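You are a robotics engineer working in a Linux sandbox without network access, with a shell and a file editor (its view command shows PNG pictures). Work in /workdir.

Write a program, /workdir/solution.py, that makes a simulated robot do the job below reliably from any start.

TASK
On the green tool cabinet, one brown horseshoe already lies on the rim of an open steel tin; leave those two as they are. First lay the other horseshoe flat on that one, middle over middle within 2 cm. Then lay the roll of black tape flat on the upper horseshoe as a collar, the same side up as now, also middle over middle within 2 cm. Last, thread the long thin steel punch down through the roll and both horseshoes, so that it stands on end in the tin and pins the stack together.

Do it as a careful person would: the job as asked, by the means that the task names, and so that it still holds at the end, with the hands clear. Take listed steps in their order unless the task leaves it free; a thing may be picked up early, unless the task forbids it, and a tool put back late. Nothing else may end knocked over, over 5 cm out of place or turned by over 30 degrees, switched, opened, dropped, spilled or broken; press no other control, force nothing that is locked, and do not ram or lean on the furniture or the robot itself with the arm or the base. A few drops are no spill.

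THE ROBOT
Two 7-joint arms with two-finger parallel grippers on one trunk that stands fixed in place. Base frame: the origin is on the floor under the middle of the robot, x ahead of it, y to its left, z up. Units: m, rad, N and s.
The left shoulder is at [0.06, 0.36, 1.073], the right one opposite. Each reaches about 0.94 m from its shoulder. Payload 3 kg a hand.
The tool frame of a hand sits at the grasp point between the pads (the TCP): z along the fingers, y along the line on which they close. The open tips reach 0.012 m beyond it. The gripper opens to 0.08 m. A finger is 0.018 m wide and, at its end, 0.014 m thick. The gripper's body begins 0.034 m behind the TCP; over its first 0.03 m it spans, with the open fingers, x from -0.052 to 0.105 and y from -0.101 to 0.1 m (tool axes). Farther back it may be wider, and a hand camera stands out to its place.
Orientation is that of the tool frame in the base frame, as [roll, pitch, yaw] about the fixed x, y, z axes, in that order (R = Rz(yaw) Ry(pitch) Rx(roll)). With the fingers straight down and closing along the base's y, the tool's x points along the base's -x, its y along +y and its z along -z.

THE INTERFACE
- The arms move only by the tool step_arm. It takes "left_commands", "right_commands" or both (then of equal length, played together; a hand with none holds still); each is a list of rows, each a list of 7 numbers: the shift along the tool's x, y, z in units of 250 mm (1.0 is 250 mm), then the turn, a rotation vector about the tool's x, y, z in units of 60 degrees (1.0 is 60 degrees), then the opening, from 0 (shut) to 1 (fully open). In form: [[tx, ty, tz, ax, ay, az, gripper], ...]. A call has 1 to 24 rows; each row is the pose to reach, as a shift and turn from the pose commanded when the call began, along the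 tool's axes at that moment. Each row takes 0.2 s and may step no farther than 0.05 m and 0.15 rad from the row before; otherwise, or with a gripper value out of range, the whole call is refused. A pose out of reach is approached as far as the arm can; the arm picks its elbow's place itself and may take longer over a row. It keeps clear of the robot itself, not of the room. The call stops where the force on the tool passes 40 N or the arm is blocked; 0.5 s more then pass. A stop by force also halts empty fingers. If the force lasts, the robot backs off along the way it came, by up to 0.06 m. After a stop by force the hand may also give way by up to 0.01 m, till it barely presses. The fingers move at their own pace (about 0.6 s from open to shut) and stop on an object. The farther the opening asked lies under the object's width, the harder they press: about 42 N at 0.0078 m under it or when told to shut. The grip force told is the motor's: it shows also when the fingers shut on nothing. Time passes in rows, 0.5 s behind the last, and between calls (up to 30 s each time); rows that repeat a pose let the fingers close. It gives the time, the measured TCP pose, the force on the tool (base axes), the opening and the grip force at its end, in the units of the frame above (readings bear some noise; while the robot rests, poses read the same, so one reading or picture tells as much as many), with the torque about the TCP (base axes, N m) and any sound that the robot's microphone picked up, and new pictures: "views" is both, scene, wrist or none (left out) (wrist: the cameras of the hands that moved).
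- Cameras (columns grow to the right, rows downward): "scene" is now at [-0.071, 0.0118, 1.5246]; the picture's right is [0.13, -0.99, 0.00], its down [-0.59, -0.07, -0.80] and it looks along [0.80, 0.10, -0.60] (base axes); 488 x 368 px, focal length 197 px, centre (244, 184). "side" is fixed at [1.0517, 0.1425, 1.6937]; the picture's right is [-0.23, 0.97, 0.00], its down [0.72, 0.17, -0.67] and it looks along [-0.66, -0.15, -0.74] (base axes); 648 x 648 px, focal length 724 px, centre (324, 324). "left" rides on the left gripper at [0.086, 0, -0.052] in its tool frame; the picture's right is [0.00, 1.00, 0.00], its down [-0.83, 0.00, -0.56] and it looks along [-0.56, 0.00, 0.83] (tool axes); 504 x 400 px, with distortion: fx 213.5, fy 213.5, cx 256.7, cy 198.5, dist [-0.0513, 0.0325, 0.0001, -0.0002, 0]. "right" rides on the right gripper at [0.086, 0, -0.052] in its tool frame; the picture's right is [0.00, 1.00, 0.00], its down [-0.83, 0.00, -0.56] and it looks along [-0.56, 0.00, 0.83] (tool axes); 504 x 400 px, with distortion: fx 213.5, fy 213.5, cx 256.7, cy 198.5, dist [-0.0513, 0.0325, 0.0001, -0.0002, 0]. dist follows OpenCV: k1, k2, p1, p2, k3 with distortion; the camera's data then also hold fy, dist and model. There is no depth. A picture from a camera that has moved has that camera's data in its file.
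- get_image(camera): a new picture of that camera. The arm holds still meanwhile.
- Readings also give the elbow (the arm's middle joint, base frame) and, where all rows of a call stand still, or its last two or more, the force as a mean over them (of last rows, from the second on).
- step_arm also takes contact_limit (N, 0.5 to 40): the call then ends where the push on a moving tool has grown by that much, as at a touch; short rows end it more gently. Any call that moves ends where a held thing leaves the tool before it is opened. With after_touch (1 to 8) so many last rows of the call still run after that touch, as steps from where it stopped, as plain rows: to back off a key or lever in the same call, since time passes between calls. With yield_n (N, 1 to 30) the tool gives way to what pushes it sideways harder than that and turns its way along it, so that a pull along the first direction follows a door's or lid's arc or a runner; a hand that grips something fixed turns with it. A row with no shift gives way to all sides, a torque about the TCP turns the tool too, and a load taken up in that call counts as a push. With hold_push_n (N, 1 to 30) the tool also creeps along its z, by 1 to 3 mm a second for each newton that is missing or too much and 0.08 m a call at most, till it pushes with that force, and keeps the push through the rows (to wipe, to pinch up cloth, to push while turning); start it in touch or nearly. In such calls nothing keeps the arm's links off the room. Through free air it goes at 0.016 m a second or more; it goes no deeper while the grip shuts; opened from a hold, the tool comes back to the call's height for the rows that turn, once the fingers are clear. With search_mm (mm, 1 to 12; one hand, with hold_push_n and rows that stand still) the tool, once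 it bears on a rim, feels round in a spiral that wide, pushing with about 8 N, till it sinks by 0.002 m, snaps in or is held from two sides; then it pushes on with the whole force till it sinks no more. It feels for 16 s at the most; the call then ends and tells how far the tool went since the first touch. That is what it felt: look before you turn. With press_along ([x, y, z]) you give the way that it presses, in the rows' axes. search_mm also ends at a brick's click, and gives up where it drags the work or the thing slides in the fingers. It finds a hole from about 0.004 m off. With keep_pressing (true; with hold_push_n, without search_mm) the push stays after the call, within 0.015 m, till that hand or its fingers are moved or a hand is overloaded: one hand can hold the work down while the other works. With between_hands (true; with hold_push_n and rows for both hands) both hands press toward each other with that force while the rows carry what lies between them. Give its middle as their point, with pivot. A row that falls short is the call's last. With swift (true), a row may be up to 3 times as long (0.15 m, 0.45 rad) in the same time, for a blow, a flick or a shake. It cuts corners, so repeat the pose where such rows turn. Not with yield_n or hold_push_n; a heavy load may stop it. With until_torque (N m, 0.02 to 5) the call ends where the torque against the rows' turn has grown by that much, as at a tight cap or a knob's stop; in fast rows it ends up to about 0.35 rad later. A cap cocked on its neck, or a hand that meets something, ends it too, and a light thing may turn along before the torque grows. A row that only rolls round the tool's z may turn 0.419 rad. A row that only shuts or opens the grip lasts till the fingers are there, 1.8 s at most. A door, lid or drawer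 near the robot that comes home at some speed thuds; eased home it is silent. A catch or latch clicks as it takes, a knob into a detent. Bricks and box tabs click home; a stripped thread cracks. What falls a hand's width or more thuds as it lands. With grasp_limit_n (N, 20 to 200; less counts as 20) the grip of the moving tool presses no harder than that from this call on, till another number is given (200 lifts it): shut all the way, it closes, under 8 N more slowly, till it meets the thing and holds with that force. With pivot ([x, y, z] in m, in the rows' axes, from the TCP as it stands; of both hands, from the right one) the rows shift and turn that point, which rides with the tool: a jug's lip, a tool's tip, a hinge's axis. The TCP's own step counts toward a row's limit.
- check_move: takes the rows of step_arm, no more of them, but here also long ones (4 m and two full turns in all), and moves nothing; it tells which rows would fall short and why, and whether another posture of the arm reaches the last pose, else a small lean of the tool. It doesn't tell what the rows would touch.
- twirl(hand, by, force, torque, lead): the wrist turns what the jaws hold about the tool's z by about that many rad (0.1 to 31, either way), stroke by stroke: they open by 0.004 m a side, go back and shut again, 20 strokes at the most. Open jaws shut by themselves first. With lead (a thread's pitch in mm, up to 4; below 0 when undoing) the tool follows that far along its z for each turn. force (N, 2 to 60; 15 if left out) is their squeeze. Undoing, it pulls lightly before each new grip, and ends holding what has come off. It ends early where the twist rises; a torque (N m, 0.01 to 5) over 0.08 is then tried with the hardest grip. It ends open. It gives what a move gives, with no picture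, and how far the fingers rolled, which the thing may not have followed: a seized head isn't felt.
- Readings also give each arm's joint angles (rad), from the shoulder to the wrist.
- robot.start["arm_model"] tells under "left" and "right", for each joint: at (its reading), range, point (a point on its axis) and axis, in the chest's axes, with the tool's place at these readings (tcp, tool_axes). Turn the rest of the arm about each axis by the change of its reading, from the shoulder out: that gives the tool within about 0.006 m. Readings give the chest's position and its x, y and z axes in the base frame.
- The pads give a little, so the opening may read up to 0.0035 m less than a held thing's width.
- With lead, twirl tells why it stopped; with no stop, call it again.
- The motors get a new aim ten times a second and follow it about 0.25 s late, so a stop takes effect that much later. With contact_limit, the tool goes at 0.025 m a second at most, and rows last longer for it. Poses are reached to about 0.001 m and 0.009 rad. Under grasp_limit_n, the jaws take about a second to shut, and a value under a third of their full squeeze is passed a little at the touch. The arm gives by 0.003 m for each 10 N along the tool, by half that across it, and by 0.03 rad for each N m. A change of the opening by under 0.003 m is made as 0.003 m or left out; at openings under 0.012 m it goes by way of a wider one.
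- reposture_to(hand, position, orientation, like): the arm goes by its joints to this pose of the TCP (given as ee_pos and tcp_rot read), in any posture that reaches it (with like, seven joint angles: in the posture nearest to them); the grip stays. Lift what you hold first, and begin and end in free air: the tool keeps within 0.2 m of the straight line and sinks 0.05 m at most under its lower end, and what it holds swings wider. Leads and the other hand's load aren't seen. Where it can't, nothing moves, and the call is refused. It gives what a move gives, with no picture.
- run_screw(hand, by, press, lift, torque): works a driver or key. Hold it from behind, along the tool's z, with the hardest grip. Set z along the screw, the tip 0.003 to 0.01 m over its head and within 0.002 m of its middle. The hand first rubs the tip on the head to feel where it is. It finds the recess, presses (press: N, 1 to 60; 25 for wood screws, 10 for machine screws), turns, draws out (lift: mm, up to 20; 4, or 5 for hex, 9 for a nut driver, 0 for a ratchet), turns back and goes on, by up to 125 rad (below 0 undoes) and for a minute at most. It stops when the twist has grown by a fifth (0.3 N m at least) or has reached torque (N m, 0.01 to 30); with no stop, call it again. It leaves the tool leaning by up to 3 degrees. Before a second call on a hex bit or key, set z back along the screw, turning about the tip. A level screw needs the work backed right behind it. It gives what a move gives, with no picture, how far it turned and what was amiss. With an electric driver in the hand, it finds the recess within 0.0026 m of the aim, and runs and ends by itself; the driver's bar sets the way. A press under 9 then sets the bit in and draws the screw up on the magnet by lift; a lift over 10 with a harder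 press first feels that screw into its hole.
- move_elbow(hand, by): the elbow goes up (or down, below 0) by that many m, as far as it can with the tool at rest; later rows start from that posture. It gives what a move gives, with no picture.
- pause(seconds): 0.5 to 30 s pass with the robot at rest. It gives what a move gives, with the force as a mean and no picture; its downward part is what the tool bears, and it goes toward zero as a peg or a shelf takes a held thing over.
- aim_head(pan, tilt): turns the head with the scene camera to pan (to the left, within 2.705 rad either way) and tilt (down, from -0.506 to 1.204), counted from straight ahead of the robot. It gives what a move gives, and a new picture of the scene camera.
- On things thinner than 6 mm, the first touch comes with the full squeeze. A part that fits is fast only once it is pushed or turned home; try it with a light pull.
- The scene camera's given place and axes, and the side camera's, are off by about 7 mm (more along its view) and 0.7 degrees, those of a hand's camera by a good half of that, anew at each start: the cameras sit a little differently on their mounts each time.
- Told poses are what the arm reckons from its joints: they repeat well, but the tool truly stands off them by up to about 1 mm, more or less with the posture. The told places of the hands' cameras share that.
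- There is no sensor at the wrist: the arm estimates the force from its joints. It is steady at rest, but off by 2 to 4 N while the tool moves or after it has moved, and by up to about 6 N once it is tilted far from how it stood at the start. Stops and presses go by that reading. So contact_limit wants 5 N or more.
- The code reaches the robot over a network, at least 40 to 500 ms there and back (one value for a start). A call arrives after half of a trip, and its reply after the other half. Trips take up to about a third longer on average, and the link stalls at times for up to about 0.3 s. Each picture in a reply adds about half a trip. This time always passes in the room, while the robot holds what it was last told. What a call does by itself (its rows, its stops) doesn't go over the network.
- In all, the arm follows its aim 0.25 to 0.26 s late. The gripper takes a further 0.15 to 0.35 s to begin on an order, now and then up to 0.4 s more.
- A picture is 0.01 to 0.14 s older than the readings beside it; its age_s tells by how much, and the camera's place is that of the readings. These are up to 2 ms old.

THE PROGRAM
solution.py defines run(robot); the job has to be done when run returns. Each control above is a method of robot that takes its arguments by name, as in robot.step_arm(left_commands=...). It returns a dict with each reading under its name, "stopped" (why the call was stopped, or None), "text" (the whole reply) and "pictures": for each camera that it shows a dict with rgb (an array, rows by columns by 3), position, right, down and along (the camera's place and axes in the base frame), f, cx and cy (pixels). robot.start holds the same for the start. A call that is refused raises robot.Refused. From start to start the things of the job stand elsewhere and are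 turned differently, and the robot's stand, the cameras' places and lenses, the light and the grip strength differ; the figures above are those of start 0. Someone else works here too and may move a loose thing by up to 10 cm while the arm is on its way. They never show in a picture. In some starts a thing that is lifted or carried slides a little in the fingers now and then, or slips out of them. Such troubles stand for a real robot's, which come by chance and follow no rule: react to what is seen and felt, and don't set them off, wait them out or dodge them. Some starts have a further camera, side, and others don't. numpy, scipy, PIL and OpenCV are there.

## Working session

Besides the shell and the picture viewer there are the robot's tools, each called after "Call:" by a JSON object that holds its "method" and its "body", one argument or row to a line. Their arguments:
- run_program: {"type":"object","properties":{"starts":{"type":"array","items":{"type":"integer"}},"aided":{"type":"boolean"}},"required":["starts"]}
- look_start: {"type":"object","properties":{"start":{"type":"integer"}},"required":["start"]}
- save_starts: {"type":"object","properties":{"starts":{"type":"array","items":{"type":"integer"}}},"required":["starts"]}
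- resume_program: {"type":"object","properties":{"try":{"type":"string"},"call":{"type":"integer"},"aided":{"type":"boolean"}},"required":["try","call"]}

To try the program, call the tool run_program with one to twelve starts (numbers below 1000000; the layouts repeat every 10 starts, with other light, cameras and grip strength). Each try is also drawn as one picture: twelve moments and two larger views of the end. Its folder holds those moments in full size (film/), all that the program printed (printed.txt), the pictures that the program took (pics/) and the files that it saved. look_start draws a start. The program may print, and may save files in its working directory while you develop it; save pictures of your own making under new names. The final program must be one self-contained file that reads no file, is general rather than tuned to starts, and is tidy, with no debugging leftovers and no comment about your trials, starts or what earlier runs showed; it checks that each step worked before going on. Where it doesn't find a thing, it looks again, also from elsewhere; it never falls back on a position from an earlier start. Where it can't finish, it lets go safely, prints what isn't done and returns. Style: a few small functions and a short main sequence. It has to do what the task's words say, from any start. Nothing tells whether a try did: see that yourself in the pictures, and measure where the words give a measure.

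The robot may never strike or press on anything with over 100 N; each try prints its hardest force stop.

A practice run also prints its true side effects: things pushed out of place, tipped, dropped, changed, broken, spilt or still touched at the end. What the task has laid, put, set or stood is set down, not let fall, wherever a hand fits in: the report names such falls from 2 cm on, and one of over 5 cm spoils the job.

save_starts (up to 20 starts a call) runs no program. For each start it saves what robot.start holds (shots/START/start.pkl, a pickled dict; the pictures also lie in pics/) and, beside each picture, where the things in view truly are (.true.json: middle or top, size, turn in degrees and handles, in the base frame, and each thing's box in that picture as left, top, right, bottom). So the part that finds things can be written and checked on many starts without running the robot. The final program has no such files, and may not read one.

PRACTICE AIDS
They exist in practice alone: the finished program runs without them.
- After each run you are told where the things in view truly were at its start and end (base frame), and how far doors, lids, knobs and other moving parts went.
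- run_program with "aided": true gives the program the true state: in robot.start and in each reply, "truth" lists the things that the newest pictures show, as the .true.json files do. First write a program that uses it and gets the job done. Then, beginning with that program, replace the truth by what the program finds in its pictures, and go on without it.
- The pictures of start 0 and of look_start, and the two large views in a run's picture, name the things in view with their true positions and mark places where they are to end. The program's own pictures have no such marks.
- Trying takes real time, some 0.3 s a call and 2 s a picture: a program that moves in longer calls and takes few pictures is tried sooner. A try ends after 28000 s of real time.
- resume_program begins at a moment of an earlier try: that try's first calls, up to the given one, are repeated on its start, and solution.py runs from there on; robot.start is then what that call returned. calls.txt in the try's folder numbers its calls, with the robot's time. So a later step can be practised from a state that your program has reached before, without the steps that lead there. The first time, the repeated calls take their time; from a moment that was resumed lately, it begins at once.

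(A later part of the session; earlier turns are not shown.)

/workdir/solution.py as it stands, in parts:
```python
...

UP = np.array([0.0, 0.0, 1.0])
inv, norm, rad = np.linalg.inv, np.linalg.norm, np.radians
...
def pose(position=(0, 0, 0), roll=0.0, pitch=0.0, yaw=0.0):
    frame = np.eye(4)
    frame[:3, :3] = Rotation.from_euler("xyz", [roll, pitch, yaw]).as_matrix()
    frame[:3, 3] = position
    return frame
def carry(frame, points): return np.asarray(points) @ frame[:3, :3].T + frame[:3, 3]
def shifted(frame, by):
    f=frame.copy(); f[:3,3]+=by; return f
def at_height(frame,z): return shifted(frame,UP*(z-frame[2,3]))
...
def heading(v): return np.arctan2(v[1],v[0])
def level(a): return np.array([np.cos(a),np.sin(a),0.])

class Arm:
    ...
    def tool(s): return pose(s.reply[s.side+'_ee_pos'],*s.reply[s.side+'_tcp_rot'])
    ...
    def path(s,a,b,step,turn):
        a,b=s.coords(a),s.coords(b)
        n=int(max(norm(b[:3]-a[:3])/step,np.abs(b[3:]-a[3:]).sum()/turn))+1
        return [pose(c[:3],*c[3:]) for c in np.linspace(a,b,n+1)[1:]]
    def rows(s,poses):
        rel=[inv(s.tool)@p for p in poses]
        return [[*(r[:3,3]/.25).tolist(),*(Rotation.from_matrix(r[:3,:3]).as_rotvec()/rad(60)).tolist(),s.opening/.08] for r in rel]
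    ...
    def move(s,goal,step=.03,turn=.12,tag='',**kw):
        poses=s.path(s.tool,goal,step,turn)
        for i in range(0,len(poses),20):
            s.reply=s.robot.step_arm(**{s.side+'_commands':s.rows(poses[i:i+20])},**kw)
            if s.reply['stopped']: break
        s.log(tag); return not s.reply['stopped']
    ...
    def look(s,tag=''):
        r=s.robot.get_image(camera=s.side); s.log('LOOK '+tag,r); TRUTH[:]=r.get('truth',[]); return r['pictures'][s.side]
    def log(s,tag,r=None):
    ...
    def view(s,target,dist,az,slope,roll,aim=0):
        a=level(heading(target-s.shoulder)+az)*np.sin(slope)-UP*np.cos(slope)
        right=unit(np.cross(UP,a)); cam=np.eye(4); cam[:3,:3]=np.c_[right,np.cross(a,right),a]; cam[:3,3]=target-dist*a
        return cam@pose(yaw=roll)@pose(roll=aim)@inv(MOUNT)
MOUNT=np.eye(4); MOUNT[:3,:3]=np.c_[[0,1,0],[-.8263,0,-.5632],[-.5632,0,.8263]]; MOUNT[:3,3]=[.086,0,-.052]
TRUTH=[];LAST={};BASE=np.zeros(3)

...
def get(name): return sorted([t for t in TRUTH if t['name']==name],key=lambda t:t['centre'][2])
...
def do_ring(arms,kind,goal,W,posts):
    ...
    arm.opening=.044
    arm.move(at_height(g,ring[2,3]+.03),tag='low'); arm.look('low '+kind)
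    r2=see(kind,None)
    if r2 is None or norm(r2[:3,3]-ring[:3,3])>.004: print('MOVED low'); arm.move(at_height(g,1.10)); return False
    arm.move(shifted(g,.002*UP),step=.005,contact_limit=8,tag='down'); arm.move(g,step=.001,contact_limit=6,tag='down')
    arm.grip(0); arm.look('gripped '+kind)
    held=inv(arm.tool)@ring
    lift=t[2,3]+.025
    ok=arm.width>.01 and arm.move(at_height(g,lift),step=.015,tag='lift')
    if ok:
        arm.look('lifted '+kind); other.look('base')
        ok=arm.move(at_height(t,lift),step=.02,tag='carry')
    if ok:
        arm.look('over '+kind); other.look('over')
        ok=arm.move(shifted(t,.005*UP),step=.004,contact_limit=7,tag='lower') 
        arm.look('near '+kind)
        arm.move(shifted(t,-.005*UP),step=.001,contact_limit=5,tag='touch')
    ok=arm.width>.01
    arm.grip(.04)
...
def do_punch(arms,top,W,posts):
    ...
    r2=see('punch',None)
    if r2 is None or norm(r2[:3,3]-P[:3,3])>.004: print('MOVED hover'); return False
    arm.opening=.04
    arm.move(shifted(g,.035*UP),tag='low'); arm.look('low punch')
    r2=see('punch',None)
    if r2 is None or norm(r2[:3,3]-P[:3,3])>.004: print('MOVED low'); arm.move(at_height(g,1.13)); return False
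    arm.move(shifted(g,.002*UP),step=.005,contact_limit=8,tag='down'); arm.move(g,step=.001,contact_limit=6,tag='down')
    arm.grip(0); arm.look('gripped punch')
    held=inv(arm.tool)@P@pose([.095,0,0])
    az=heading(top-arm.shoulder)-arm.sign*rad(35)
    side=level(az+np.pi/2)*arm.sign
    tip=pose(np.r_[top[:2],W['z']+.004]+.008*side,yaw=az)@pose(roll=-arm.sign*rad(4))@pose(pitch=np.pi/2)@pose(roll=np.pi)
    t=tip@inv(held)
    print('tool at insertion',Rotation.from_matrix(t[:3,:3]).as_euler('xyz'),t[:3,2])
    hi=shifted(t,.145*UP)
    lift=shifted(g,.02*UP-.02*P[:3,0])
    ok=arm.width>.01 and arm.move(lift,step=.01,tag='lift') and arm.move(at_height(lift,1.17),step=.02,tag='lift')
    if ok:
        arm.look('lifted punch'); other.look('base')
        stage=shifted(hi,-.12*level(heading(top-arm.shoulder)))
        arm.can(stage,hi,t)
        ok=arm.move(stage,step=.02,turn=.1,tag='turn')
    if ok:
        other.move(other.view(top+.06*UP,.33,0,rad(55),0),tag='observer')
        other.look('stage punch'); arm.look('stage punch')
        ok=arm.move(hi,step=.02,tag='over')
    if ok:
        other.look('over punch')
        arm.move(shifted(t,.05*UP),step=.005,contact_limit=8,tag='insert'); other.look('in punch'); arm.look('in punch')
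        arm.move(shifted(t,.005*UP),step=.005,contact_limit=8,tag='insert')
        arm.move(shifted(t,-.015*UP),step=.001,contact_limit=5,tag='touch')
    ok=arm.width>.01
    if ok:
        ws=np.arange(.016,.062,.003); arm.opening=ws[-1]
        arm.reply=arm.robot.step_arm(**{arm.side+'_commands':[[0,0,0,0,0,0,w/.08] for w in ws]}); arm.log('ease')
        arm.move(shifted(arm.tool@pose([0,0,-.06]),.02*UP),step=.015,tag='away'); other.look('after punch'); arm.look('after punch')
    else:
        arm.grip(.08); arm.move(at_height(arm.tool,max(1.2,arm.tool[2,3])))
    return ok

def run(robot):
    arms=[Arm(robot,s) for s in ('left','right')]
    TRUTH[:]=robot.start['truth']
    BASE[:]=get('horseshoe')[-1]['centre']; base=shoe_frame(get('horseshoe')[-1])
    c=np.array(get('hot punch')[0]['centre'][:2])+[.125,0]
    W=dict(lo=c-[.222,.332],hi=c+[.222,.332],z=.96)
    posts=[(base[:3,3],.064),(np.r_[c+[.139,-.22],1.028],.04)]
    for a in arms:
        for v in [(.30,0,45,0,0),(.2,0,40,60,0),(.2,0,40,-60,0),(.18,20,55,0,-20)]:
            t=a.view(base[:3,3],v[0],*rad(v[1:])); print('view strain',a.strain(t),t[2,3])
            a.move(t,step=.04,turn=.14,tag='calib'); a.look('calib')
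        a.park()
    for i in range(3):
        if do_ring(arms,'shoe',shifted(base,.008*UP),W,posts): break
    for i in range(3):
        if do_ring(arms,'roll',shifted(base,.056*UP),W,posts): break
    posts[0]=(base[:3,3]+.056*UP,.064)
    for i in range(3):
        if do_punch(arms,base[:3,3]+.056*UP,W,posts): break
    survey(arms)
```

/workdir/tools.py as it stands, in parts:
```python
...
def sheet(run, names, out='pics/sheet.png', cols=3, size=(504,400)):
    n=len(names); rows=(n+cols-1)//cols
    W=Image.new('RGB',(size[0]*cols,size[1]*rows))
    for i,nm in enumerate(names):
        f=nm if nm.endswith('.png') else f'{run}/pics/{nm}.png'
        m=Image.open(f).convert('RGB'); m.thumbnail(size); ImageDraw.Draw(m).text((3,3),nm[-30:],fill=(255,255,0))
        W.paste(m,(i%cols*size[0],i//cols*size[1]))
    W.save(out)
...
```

```bash
cd /workdir; cp solution.py exp2.py; for s in 0 2 4 8; do echo "=== $s"; grep -v "LOOK\|calib\|view strain\|park\|check" runs/004_start$s/printed.txt | tail -n +7 | sed -E 's/ \[[-0-9., ]*\] \[[-0-9., ]*\] F \[[-0-9., ]*\]//; s/ q \[[-0-9., ]*\]//; s/ +/ /g' | cut -c1-90 | awk '/^ T|EXTRA|PLAN|MOVED/{printf "\n   %s",$0;next}{printf "\n%s",$0}' | tr -d '\r' | awk '/insert/{exit}{print}' | tr '\n' '|' | sed 's/|   / >/g; s/  */ /g' | tr '|' '\n' | grep '>' ; done
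```

```text
=== 0
 >PLAN shoe left 1.51 room 0.019 strain 0 0.1275925355461832
l lift 61.9 w 0.0211 > T horseshoe0 [0.519, -0.128, 1.056] 43.0 1 inhand [0.0023 0.0464 0.0106]
l carry 65.7 w 0.0211 > T horseshoe0 [0.684, -0.004, 1.057] 55.0 1 inhand [0.0024 0.0457 0.0097]
l lower 68.7 w 0.0211 > T horseshoe0 [0.685, -0.003, 1.035] 55.0 1 inhand [0.0023 0.0458 0.0101]
l touch 71.8 w 0.0211 stopped in row 9 (left hand): the force on the tool changed by as mu > T horseshoe0 [0.686, -0.004, 1.032] 56.0 0 inhand [0.0029 0.0459 0.0096]
l up 75.1 w 0.0401 >PLAN roll left 1.34 room 0.056 strain 0 0.22072070247980297
l lift 99.7 w 0.0201 > T duct tape [0.656, 0.247, 1.085] -96.0 0 inhand [-0.0011 0.047 0.0076]
l carry 104.3 w 0.0201 > T duct tape [0.688, -0.01, 1.086] -94.0 0 inhand [-0.0002 0.0476 0.0077]
l lower 107.3 w 0.0201 > T duct tape [0.687, -0.01, 1.065] -94.0 0 inhand [-0.0005 0.0466 0.008 ]
l touch 110.6 w 0.0201 stopped in row 10 (left hand): the force on the tool changed by as > T duct tape [0.688, -0.01, 1.06] -94.0 0 inhand [-0.0006 0.0475 0.0084]
l up 113.7 w 0.0398 >PLAN punch room 0.01599672354259219
=== 2
 >PLAN shoe right 1.45 room 0.021 strain 0 0
r lift 64.8 w 0.0205 > T horseshoe0 [0.48, -0.175, 1.056] 43.0 0 inhand [-0.0014 0.046 0.0097]
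r carry 72.3 w 0.0205 > T horseshoe0 [0.634, -0.044, 1.057] -96.0 0 inhand [-0.0009 0.0462 0.0098]
r lower 75.7 w 0.0205 > T horseshoe0 [0.633, -0.044, 1.037] -96.0 0 inhand [-0.0006 0.0465 0.0094]
r touch 78.9 w 0.0205 stopped in row 9 (right hand): the force on the tool changed by as m > T horseshoe0 [0.634, -0.044, 1.032] -96.0 0 inhand [-0.0007 0.0465 0.01 ]
r up 82.2 w 0.0396 >PLAN roll left 1.14 room 0.04 strain 0 0
l low 93.8 w 0.0439 > T duct tape [0.577, 0.299, 0.984] -126.0 0 inhand > T duct tape [0.561, 0.302, 0.984] -126.0 0 inhand >MOVED low
l 96.0 w 0.0439 >PLAN roll left 0.98 room 0.033 strain 0 0
l down 109.8 w 0.0439 > T bench grinder plug [0.437, 0.75, 0.84] 90.0 90 inhand 
l lift 115.9 w 0.0 stopped in row 7 (left hand): the held thing left the tool; the command > T duct tape [0.535, 0.292, 0.984] -128.0 0 inhand [ 0.0272 -0.0436 0.1067]
l up 119.0 w 0.04 >PLAN roll left 0.93 room 0.037 strain 0 0
l lift 139.3 w 0.0184 > T duct tape [0.533, 0.292, 1.074] -131.0 0 inhand [ 0.0014 -0.0468 0.0186]
l carry 145.0 w 0.0184 > T duct tape [0.625, -0.043, 1.076] -138.0 1 inhand [ 0.0013 -0.0472 0.0183]
l lower 148.4 w 0.0184 stopped in row 6 (left hand): the force on the tool changed by as m > T duct tape [0.626, -0.042, 1.061] -138.0 1 inhand [ 0.0013 -0.047 0.0179]
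l up 153.9 w 0.0403 >PLAN punch room 0.01599672354259219
=== 4
 >PLAN shoe right 1.93 room 0.018 strain 0 0.24447697630242302
r grip 59.0 w 0.0198 > T horseshoe0 [0.465, -0.158, 0.964] 103.0 0 inhand [ 0.0076 -0.047 0.01 ]
r lift 61.9 w 0.0196 > T horseshoe0 [0.461, -0.159, 1.056] 101.0 1 inhand [ 0.0096 -0.0469 0.0108]
r carry 67.5 w 0.0194 > T horseshoe0 [0.689, 0.033, 1.055] -142.0 1 inhand [ 0.011 -0.0473 0.0109]
r lower 70.6 w 0.0194 > T horseshoe0 [0.689, 0.035, 1.035] -141.0 1 inhand [ 0.0107 -0.0474 0.0113]
r touch 73.7 w 0.0194 stopped in row 8 (right hand): the force on the tool changed by as m > T horseshoe0 [0.689, 0.035, 1.032] -141.0 0 inhand [ 0.011 -0.0476 0.0108]
r up 76.9 w 0.0406 >PLAN roll left 1.02 room 0.021 strain 0 0
l grip 97.0 w 0.0182 > T duct tape [0.479, 0.333, 0.984] 48.0 0 inhand [-0.001 0.0464 0.0081]
l lift 99.9 w 0.0176 > T duct tape [0.48, 0.333, 1.079] 45.0 5 inhand [-0.0022 0.0465 0.0135]
l carry 105.4 w 0.0176 > T duct tape [0.679, 0.044, 1.079] -70.0 4 inhand [-0.0022 0.0465 0.014 ]
l lower 108.7 w 0.0176 > T duct tape [0.678, 0.043, 1.064] -71.0 4 inhand [-0.002 0.0465 0.0131]
l touch 111.3 w 0.0175 stopped in row 6 (left hand): the force on the tool changed by as m > T duct tape [0.679, 0.043, 1.062] -71.0 2 inhand [-0.0015 0.047 0.0135]
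l grip 113.0 w 0.0395 > T duct tape [0.679, 0.042, 1.06] -71.0 0 inhand 
l up 114.5 w 0.0395 >PLAN punch room 0.01599672354259219
=== 8
 >PLAN shoe right 1.31 room 0.036 strain 0 0.10894312576290939
r lift 48.4 w 0.022 > T horseshoe0 [0.645, -0.128, 1.057] 162.0 0 inhand [0.0002 0.0463 0.009 ]
r carry 50.8 w 0.022 > T horseshoe0 [0.679, 0.017, 1.057] 139.0 0 inhand [-0.0005 0.046 0.0101]
r lower 52.7 w 0.022 > T horseshoe0 [0.677, 0.019, 1.037] 139.0 0 inhand [0.0003 0.0461 0.0095]
r touch 55.0 w 0.022 stopped in row 8 (right hand): the force on the tool changed by as mu > T horseshoe0 [0.677, 0.018, 1.032] 139.0 0 inhand [-0.0002 0.0456 0.0099]
r up 57.3 w 0.04 >PLAN roll left 1.23 room 0.056 strain 0 0.008658604425535338
l grip 71.9 w 0.0175 > T duct tape [0.696, 0.217, 0.984] 15.0 0 inhand [-0.0013 0.0469 0.0086]
l lift 74.0 w 0.0175 > T duct tape [0.695, 0.218, 1.085] 15.0 0 inhand [-0.0012 0.047 0.0084]
l carry 76.7 w 0.0175 > T duct tape [0.681, 0.022, 1.084] 15.0 0 inhand [-0.002 0.0469 0.0091]
l lower 78.5 w 0.0175 > T duct tape [0.68, 0.022, 1.064] 14.0 0 inhand [-0.0025 0.0464 0.0083]
l touch 80.8 w 0.0175 stopped in row 8 (left hand): the force on the tool changed by as mu > T duct tape [0.681, 0.022, 1.06] 14.0 0 inhand [-0.002 0.0473 0.0091]
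l up 83.3 w 0.0396 >PLAN punch room 0.01599672354259219
```

```bash
cd /workdir; for s in 0 2 3 4 8; do echo "=== $s"; awk '/PLAN punch/{f=1} f' runs/004_start$s/printed.txt | grep -v "LOOK\|park\|check" | sed -E 's/ \[[-0-9., ]*\] \[[-0-9., ]*\] F \[[-0-9., ]*\]//; s/ q \[[-0-9., ]*\]//; s/ +/ /g' | cut -c1-80 | tr '\n' '|' | sed 's/| T / >/g' | tr '|' '\n' | awk '/insert/&&!/tool/{exit}{print}' | grep 'punch \[\|grip' ; done; grep "l grip" runs/004_start0/printed.txt | cut -c1-120; grep -B3 -A12 "l ease" runs/004_start3/printed.txt | grep " T "
```

```text
=== 0
l grip 137.2 w 0.0156 
l lift 139.1 w 0.0153  >hot punch [0.535, 0.081, 1.004] -61.0 106 inhand [ 0.0584 -0.0001 0.0301]
l lift 141.7 w 0.0153  >hot punch [0.536, 0.081, 1.181] -61.0 106 inhand [ 0.0595 -0.0005 0.0303]
l turn 152.3 w 0.0153  >hot punch [0.591, 0.073, 1.204] -39.0 17 inhand [0.0591 0. 0.0308]
l over 157.9 w 0.0153  >hot punch [0.695, 0.013, 1.203] -39.0 17 inhand [0.0593 0.0002 0.0299]
l insert 160.8 w 0.0153 stopped in row 7 (left hand): the force on the tool chan >hot punch [0.695, 0.012, 1.176] -38.0 17 inhand [ 0.0591 -0.0001 0.0299]
l insert 163.2 w 0.0153 stopped in row 3 (left hand): the force on the tool chan >hot punch [0.694, 0.014, 1.175] -38.0 18 inhand [0.0601 0.0003 0.0281]
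 EXTRA ['heard: thud, thud'] >duct tape [0.69, -0.011, 1.06] -94.0 0 inhand  >hot punch [0.854, -0.107, 0.973] 90.0 93 inhand  >tape measure [0.826, -0.152, 0.993] -92.0 1 inhand 
=== 2
l grip 177.3 w 0.0155 
l lift 179.4 w 0.0153  >hot punch [0.489, 0.082, 1.019] -47.0 118 inhand [ 0.0634 -0.0001 0.0197]
l lift 182.2 w 0.0151  >hot punch [0.48, 0.078, 1.186] -51.0 114 inhand [0.0632 0.0002 0.0223]
l turn 193.0 w 0.0151  >hot punch [0.536, 0.055, 1.202] -43.0 22 inhand [0.0629 0.0005 0.0254]
l over 199.1 w 0.0151  >hot punch [0.633, -0.014, 1.203] -43.0 22 inhand [0.063 0.0003 0.0255]
l insert 202.6 w 0.0151 stopped in row 9 (left hand): the force on the tool chan >hot punch [0.633, -0.014, 1.173] -43.0 23 inhand [0.063 0.0001 0.0243]
=== 3
l grip 119.6 w 0.0155 
l lift 121.5 w 0.0154  >hot punch [0.535, 0.031, 0.998] -71.0 100 inhand [ 0.0553 -0.0007 0.0355]
l lift 124.1 w 0.0154  >hot punch [0.535, 0.03, 1.174] -70.0 100 inhand [ 0.0554 -0.0001 0.0351]
l turn 134.4 w 0.0154  >hot punch [0.642, 0.082, 1.202] -36.0 9 inhand [ 0.0542 -0.0001 0.038 ]
l over 139.6 w 0.0154  >hot punch [0.748, 0.027, 1.203] -36.0 9 inhand [ 0.0538 -0.0003 0.0377]
=== 4
l grip 141.0 w 0.0154 
l lift 143.1 w 0.0154  >hot punch [0.49, 0.082, 1.019] -48.0 117 inhand [0.063 0.0004 0.0203]
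l lift 145.8 w 0.0152  >hot punch [0.478, 0.078, 1.187] -48.0 116 inhand [ 0.0628 -0.0001 0.0192]
l turn 156.9 w 0.0152  >hot punch [0.573, 0.131, 1.206] -34.0 27 inhand [0.0623 0. 0.0197]
l over 163.0 w 0.0152  >hot punch [0.681, 0.077, 1.205] -34.0 27 inhand [ 0.0633 -0.0001 0.02 ]
=== 8
l grip 103.0 w 0.0156 
l lift 104.2 w 0.0156  >hot punch [0.487, 0.03, 1.001] -68.0 102 inhand [0.0574 0.0004 0.0342]
l lift 106.6 w 0.0156  >hot punch [0.468, 0.03, 1.112] -142.0 48 inhand [ 0.007 -0. 0.0759]
l turn 115.9 w 0.0156  >hot punch [0.613, 0.043, 1.218] -26.0 42 inhand [ 0.0075 -0.0005 0.0767]
l over 120.0 w 0.0156  >hot punch [0.715, -0.007, 1.213] -29.0 36 inhand [ 0.0156 -0.001 0.0742]
l grip 59.2 [0.5012, -0.0844, 0.9733] [3.135, 0.0, 0.32] F [-0.7, 3.1, -0.2] w 0.0214 q [0.621, 0.337, 0.18, 1.885, -0.0
l grip 73.5 [0.66, 0.0339, 1.0414] [3.134, 0.0, 0.538] F [0.4, 1.4, 1.0] w 0.0401 q [0.466, 0.436, 0.038, 1.541, -0.016,
l grip 97.0 [0.6167, 0.2719, 0.9921] [-3.138, 0.0, 1.054] F [-1.0, 1.5, 0.6] w 0.0201 q [0.412, 0.143, -0.262, 2.108, 0.
l grip 112.3 [0.6462, 0.0127, 1.0683] [3.138, -0.003, 1.086] F [0.0, 0.3, -0.1] w 0.0398 q [0.644, 0.421, -0.134, 1.501,
l grip 137.2 [0.4898, 0.0797, 0.9766] [-3.141, -0.609, -0.002] F [0.7, 0.8, 0.8] w 0.0156 q [0.764, -0.068, -0.211, 2.52
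        T hot punch [0.748, 0.027, 1.062] -36.0 9 inhand [0.0547 0.0004 0.0379]
        T hot punch [0.749, 0.027, 1.058] -36.0 9 inhand [0.0544 0.0006 0.0383]
        T duct tape [0.753, 0.002, 1.06] 146.0 0 inhand 
        T hot punch [0.75, 0.001, 1.043] 37.0 35 inhand 
```

```bash
cd /workdir; cat >> tools.py <<'E'
def looks(run):
    L=[l.split() for l in open(run+'/printed.txt') if ' LOOK ' in l]
    F=sorted(os.path.basename(f)[:-4] for f in glob.glob(run+'/pics/*.png') if not os.path.basename(f).startswith('000'))
    return [(l[0]+' '+' '.join(w for w in l[2:4] if not w[0].isdigit()),f) for l,f in zip(L,F)]
E
python3 -c "
from tools import *
N=[]
for s in (3,4,8):
    r=f'runs/004_start{s}'; d=dict(looks(r))
    N+=[f'{r}/pics/{d[k]}.png' for k in ('r stage punch','r over punch','r in punch','l in punch')]
sheet('',N,cols=4)
N=[]
for s in (3,4,8):
    r=f'runs/004_start{s}'; d=dict(looks(r))
    N+=[f'{r}/pics/{d[k]}.png' for k in ('r lifted shoe','r near shoe','l near roll','l hover punch')]
sheet('',N,'pics/sheet2.png',cols=4)
"
```

```text
(no output)
```

View /workdir/pics/sheet.png

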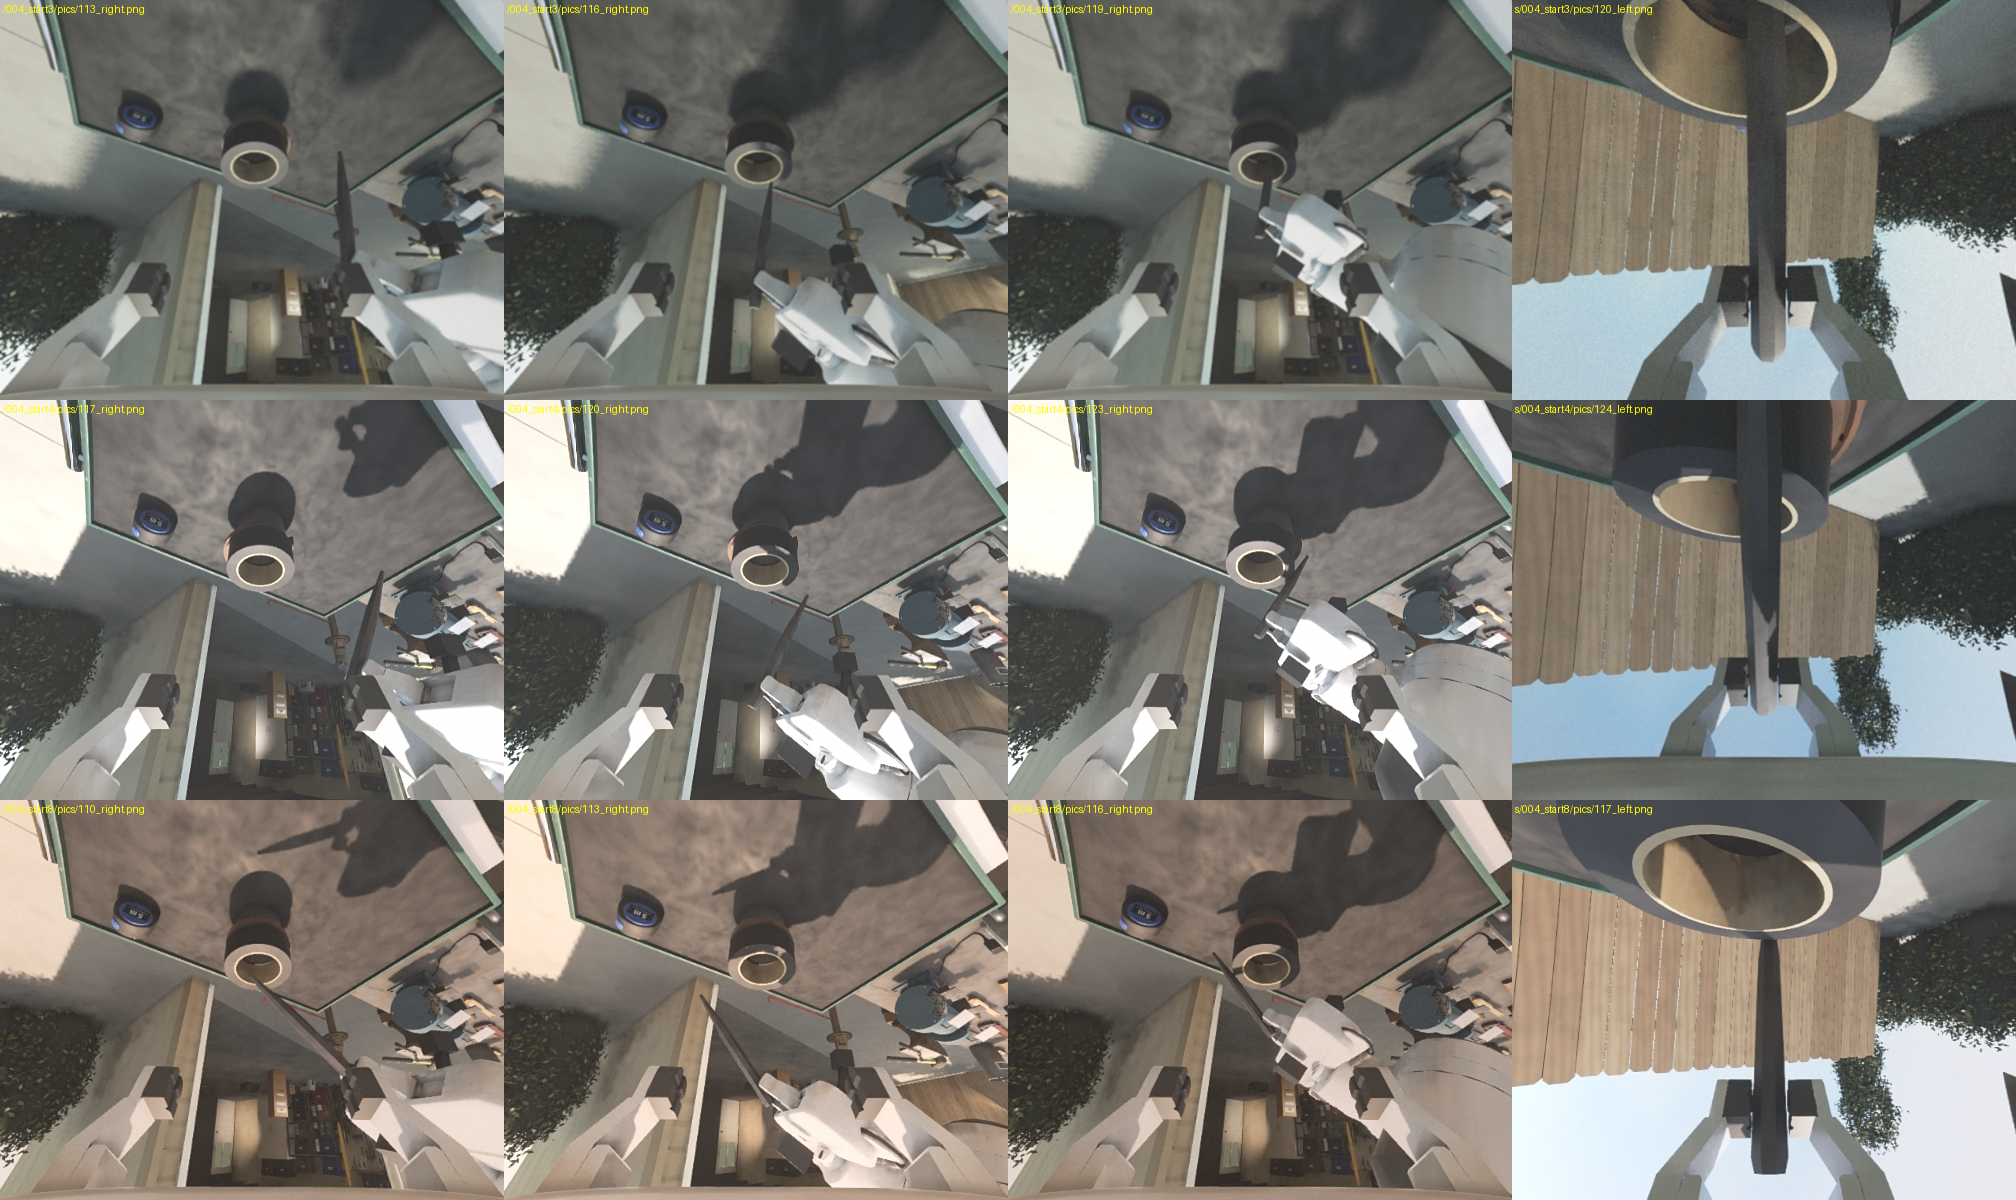

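View /workdir/pics/sheet2.png

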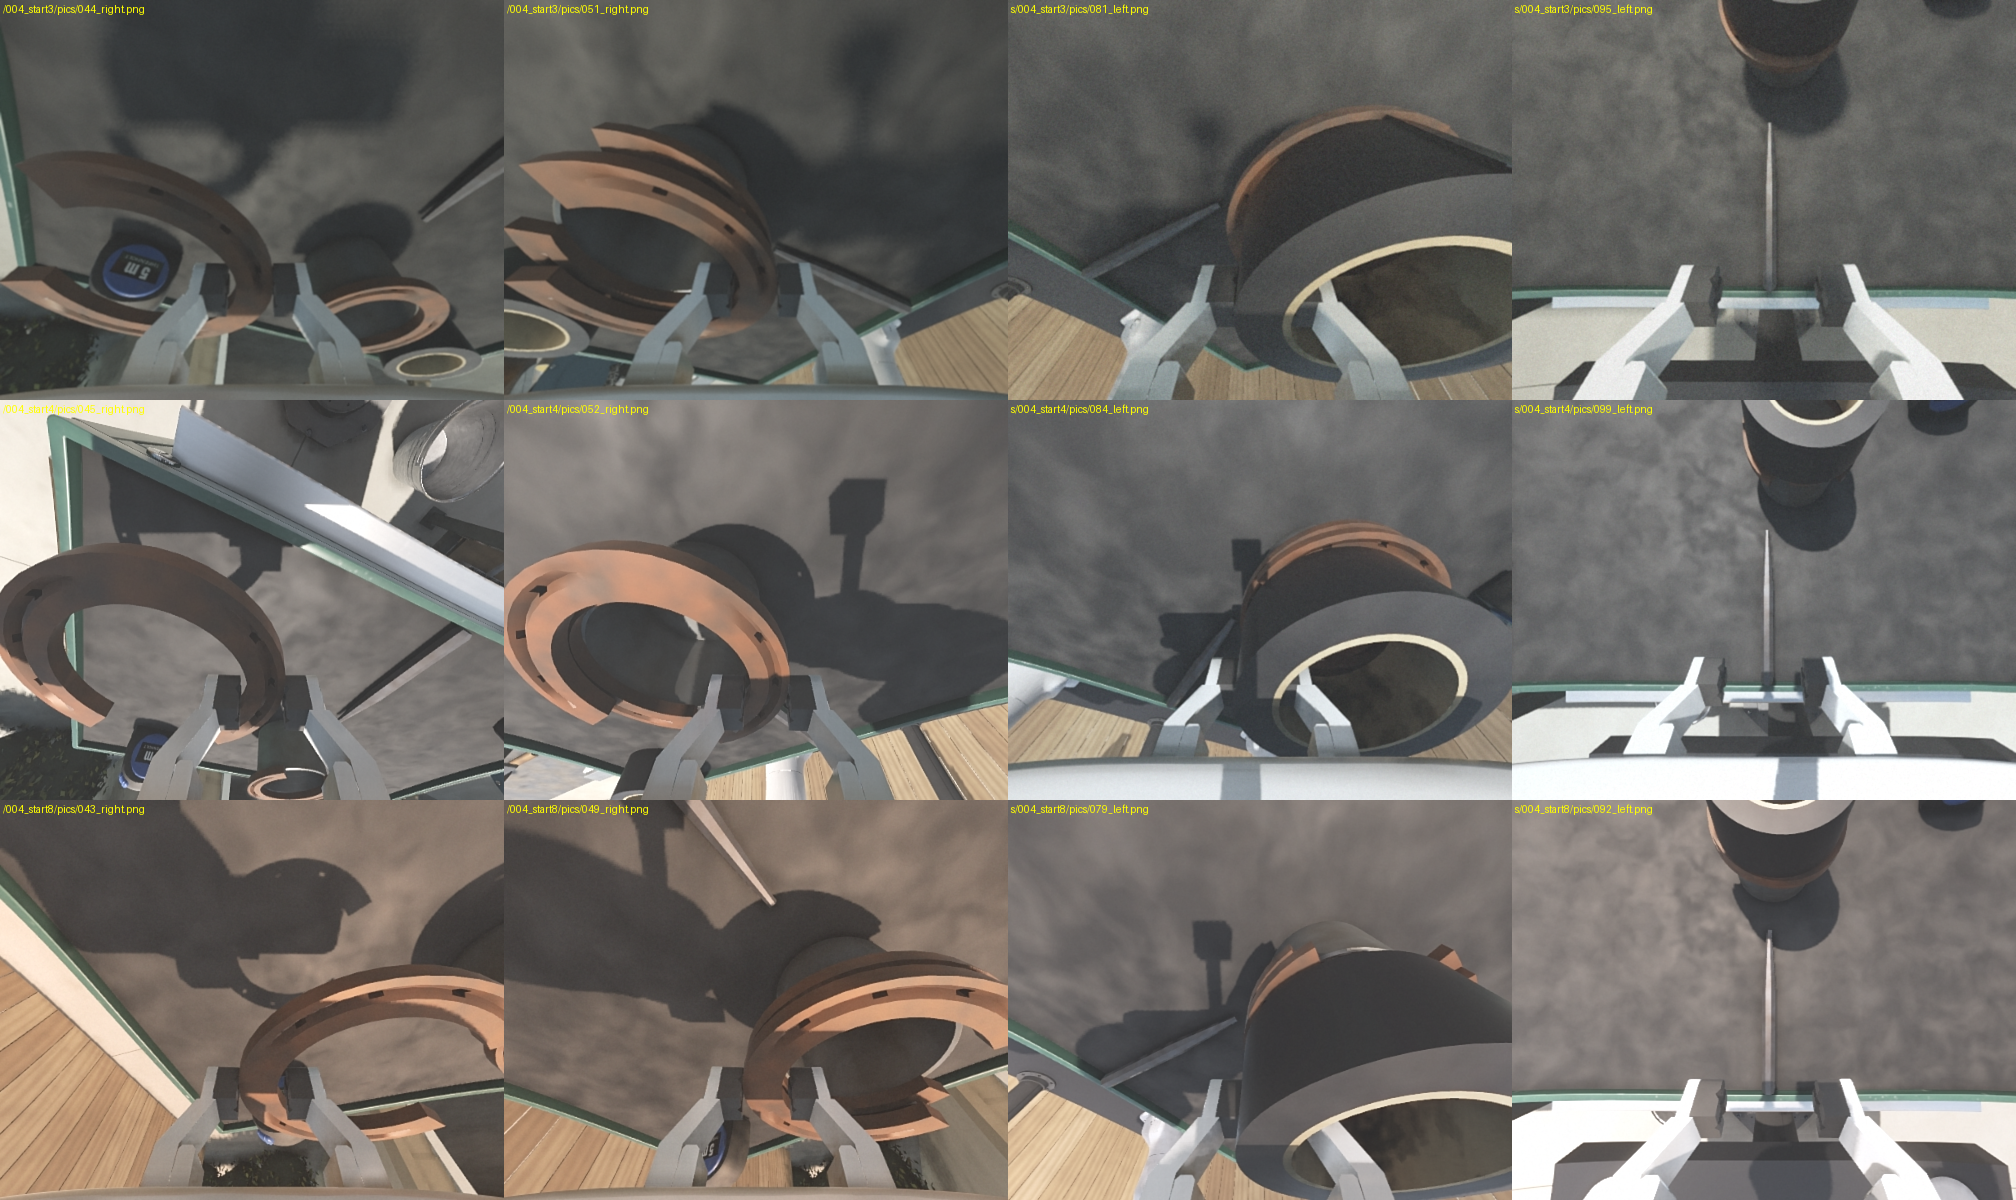

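```bash
cd /workdir; python3 - <<'E'
s=open('exp2.py').read()
s=s.replace("UP = np.array([0.0, 0.0, 1.0])","""import builtins, json
LOG=open('log.txt','w',buffering=1); META=open('meta.jsonl','w',buffering=1)
def print(*a): builtins.print(*a,file=LOG)
UP = np.array([0.0, 0.0, 1.0])""")
s=s.replace("""    def rows(s,poses):
        rel=[inv(s.tool)@p for p in poses]""","""    def rows(s,poses,start=None):
        rel=[inv(s.tool if start is None else start)@p for p in poses]""")
s=s.replace("s.rows(poses[i:i+20])},**kw)","s.rows(poses[i:i+20],poses[i-1] if i else None)},**kw)")
s=s.replace("TRUTH[:]=r.get('truth',[]); return","TRUTH[:]=r.get('truth',[]); META.write(json.dumps(dict(side=s.side,tag=tag,truth=TRUTH,tools={k:a.tool.tolist() for k,a in ARMS.items()},width=s.width))+'\\n'); return")
s=s.replace("TRUTH=[];","ARMS={};TRUTH=[];").replace("    TRUTH[:]=robot.start['truth']\n","    TRUTH[:]=robot.start['truth']; ARMS.update({a.side:a for a in arms})\n")
a=s.index("    held=inv(arm.tool)@P@pose([.095,0,0])"); b=s.index("    ok=arm.width>.01\n    if ok:\n        ws")
s=s[:a]+'''    az=heading(top-arm.shoulder)-arm.sign*rad(35)
    side=level(az+np.pi/2)*arm.sign
    tip=pose(np.r_[top[:2],W['z']+.004]+.014*side,yaw=az)@pose(roll=-arm.sign*rad(4))@pose(pitch=np.pi/2)@pose(roll=np.pi)
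    def inhand(th=None):
        c=[t for t in arm.reply['truth'] if t['name']=='hot punch'] or get('hot punch'); c=c[0]; m=carry(inv(arm.tool),c['centre'])
        if th is None:
            ths=rad(np.arange(0,150,.25)); th=ths[np.argmin([abs(np.degrees(np.arccos(-arm.tool[2,:3]@[np.cos(t),0,np.sin(t)]))-c['tilt'])+.05*abs(np.degrees(t-np.arctan2(m[2]-.007,m[0]+.005))) for t in ths])]
        print('INHAND',np.degrees(th).round(1),m.round(4)); return pose([m[0],0,m[2]],np.pi,-th,0)@pose([.095,0,0]),th,m
    lift=shifted(g,.016*UP)
    ok=arm.width>.01 and arm.move(lift,step=.008,tag='lift') and arm.move(shifted(lift,-.03*P[:3,0]),step=.01,tag='back') and arm.move(at_height(arm.tool,1.17),step=.02,tag='lift')
    if ok:
        arm.look('lifted punch'); other.look('base'); held,th,m=inhand()
        t=tip@inv(held); hi=shifted(t,.145*UP)
        stage=shifted(hi,-.12*level(heading(top-arm.shoulder)))
        other.move(other.view(top+.06*UP,.33,0,rad(55),0),tag='observer'); other.look('bg punch')
        ok=arm.move(stage,step=.02,turn=.1,tag='turn')
    if ok:
        other.look('stage punch'); arm.look('stage punch')
        _,_,m2=inhand(th)
        if norm(m2-m)>.003:
            th+=np.arctan2(m2[2]-.007,m2[0]+.005)-np.arctan2(m[2]-.007,m[0]+.005)
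        held,th,m=inhand(th); t=tip@inv(held); hi=shifted(t,.145*UP)
        ok=arm.move(hi,step=.02,tag='over')
    if ok:
        other.look('over punch'); arm.look('over punch')
        arm.move(shifted(t,.05*UP),step=.005,contact_limit=8,tag='insert'); other.look('in punch'); arm.look('in punch')
        arm.move(shifted(t,.005*UP),step=.005,contact_limit=8,tag='insert'); other.look('deep punch'); arm.look('deep punch')
        arm.move(shifted(t,-.015*UP),step=.001,contact_limit=5,tag='touch')
'''+s[b:]
s=s.replace("ok=arm.width>.01\n    if ok:\n        ws","ok=ok and arm.width>.01\n    if ok:\n        ws")
open('solution.py','w').write(s)
E
```

```text
(no output)
```

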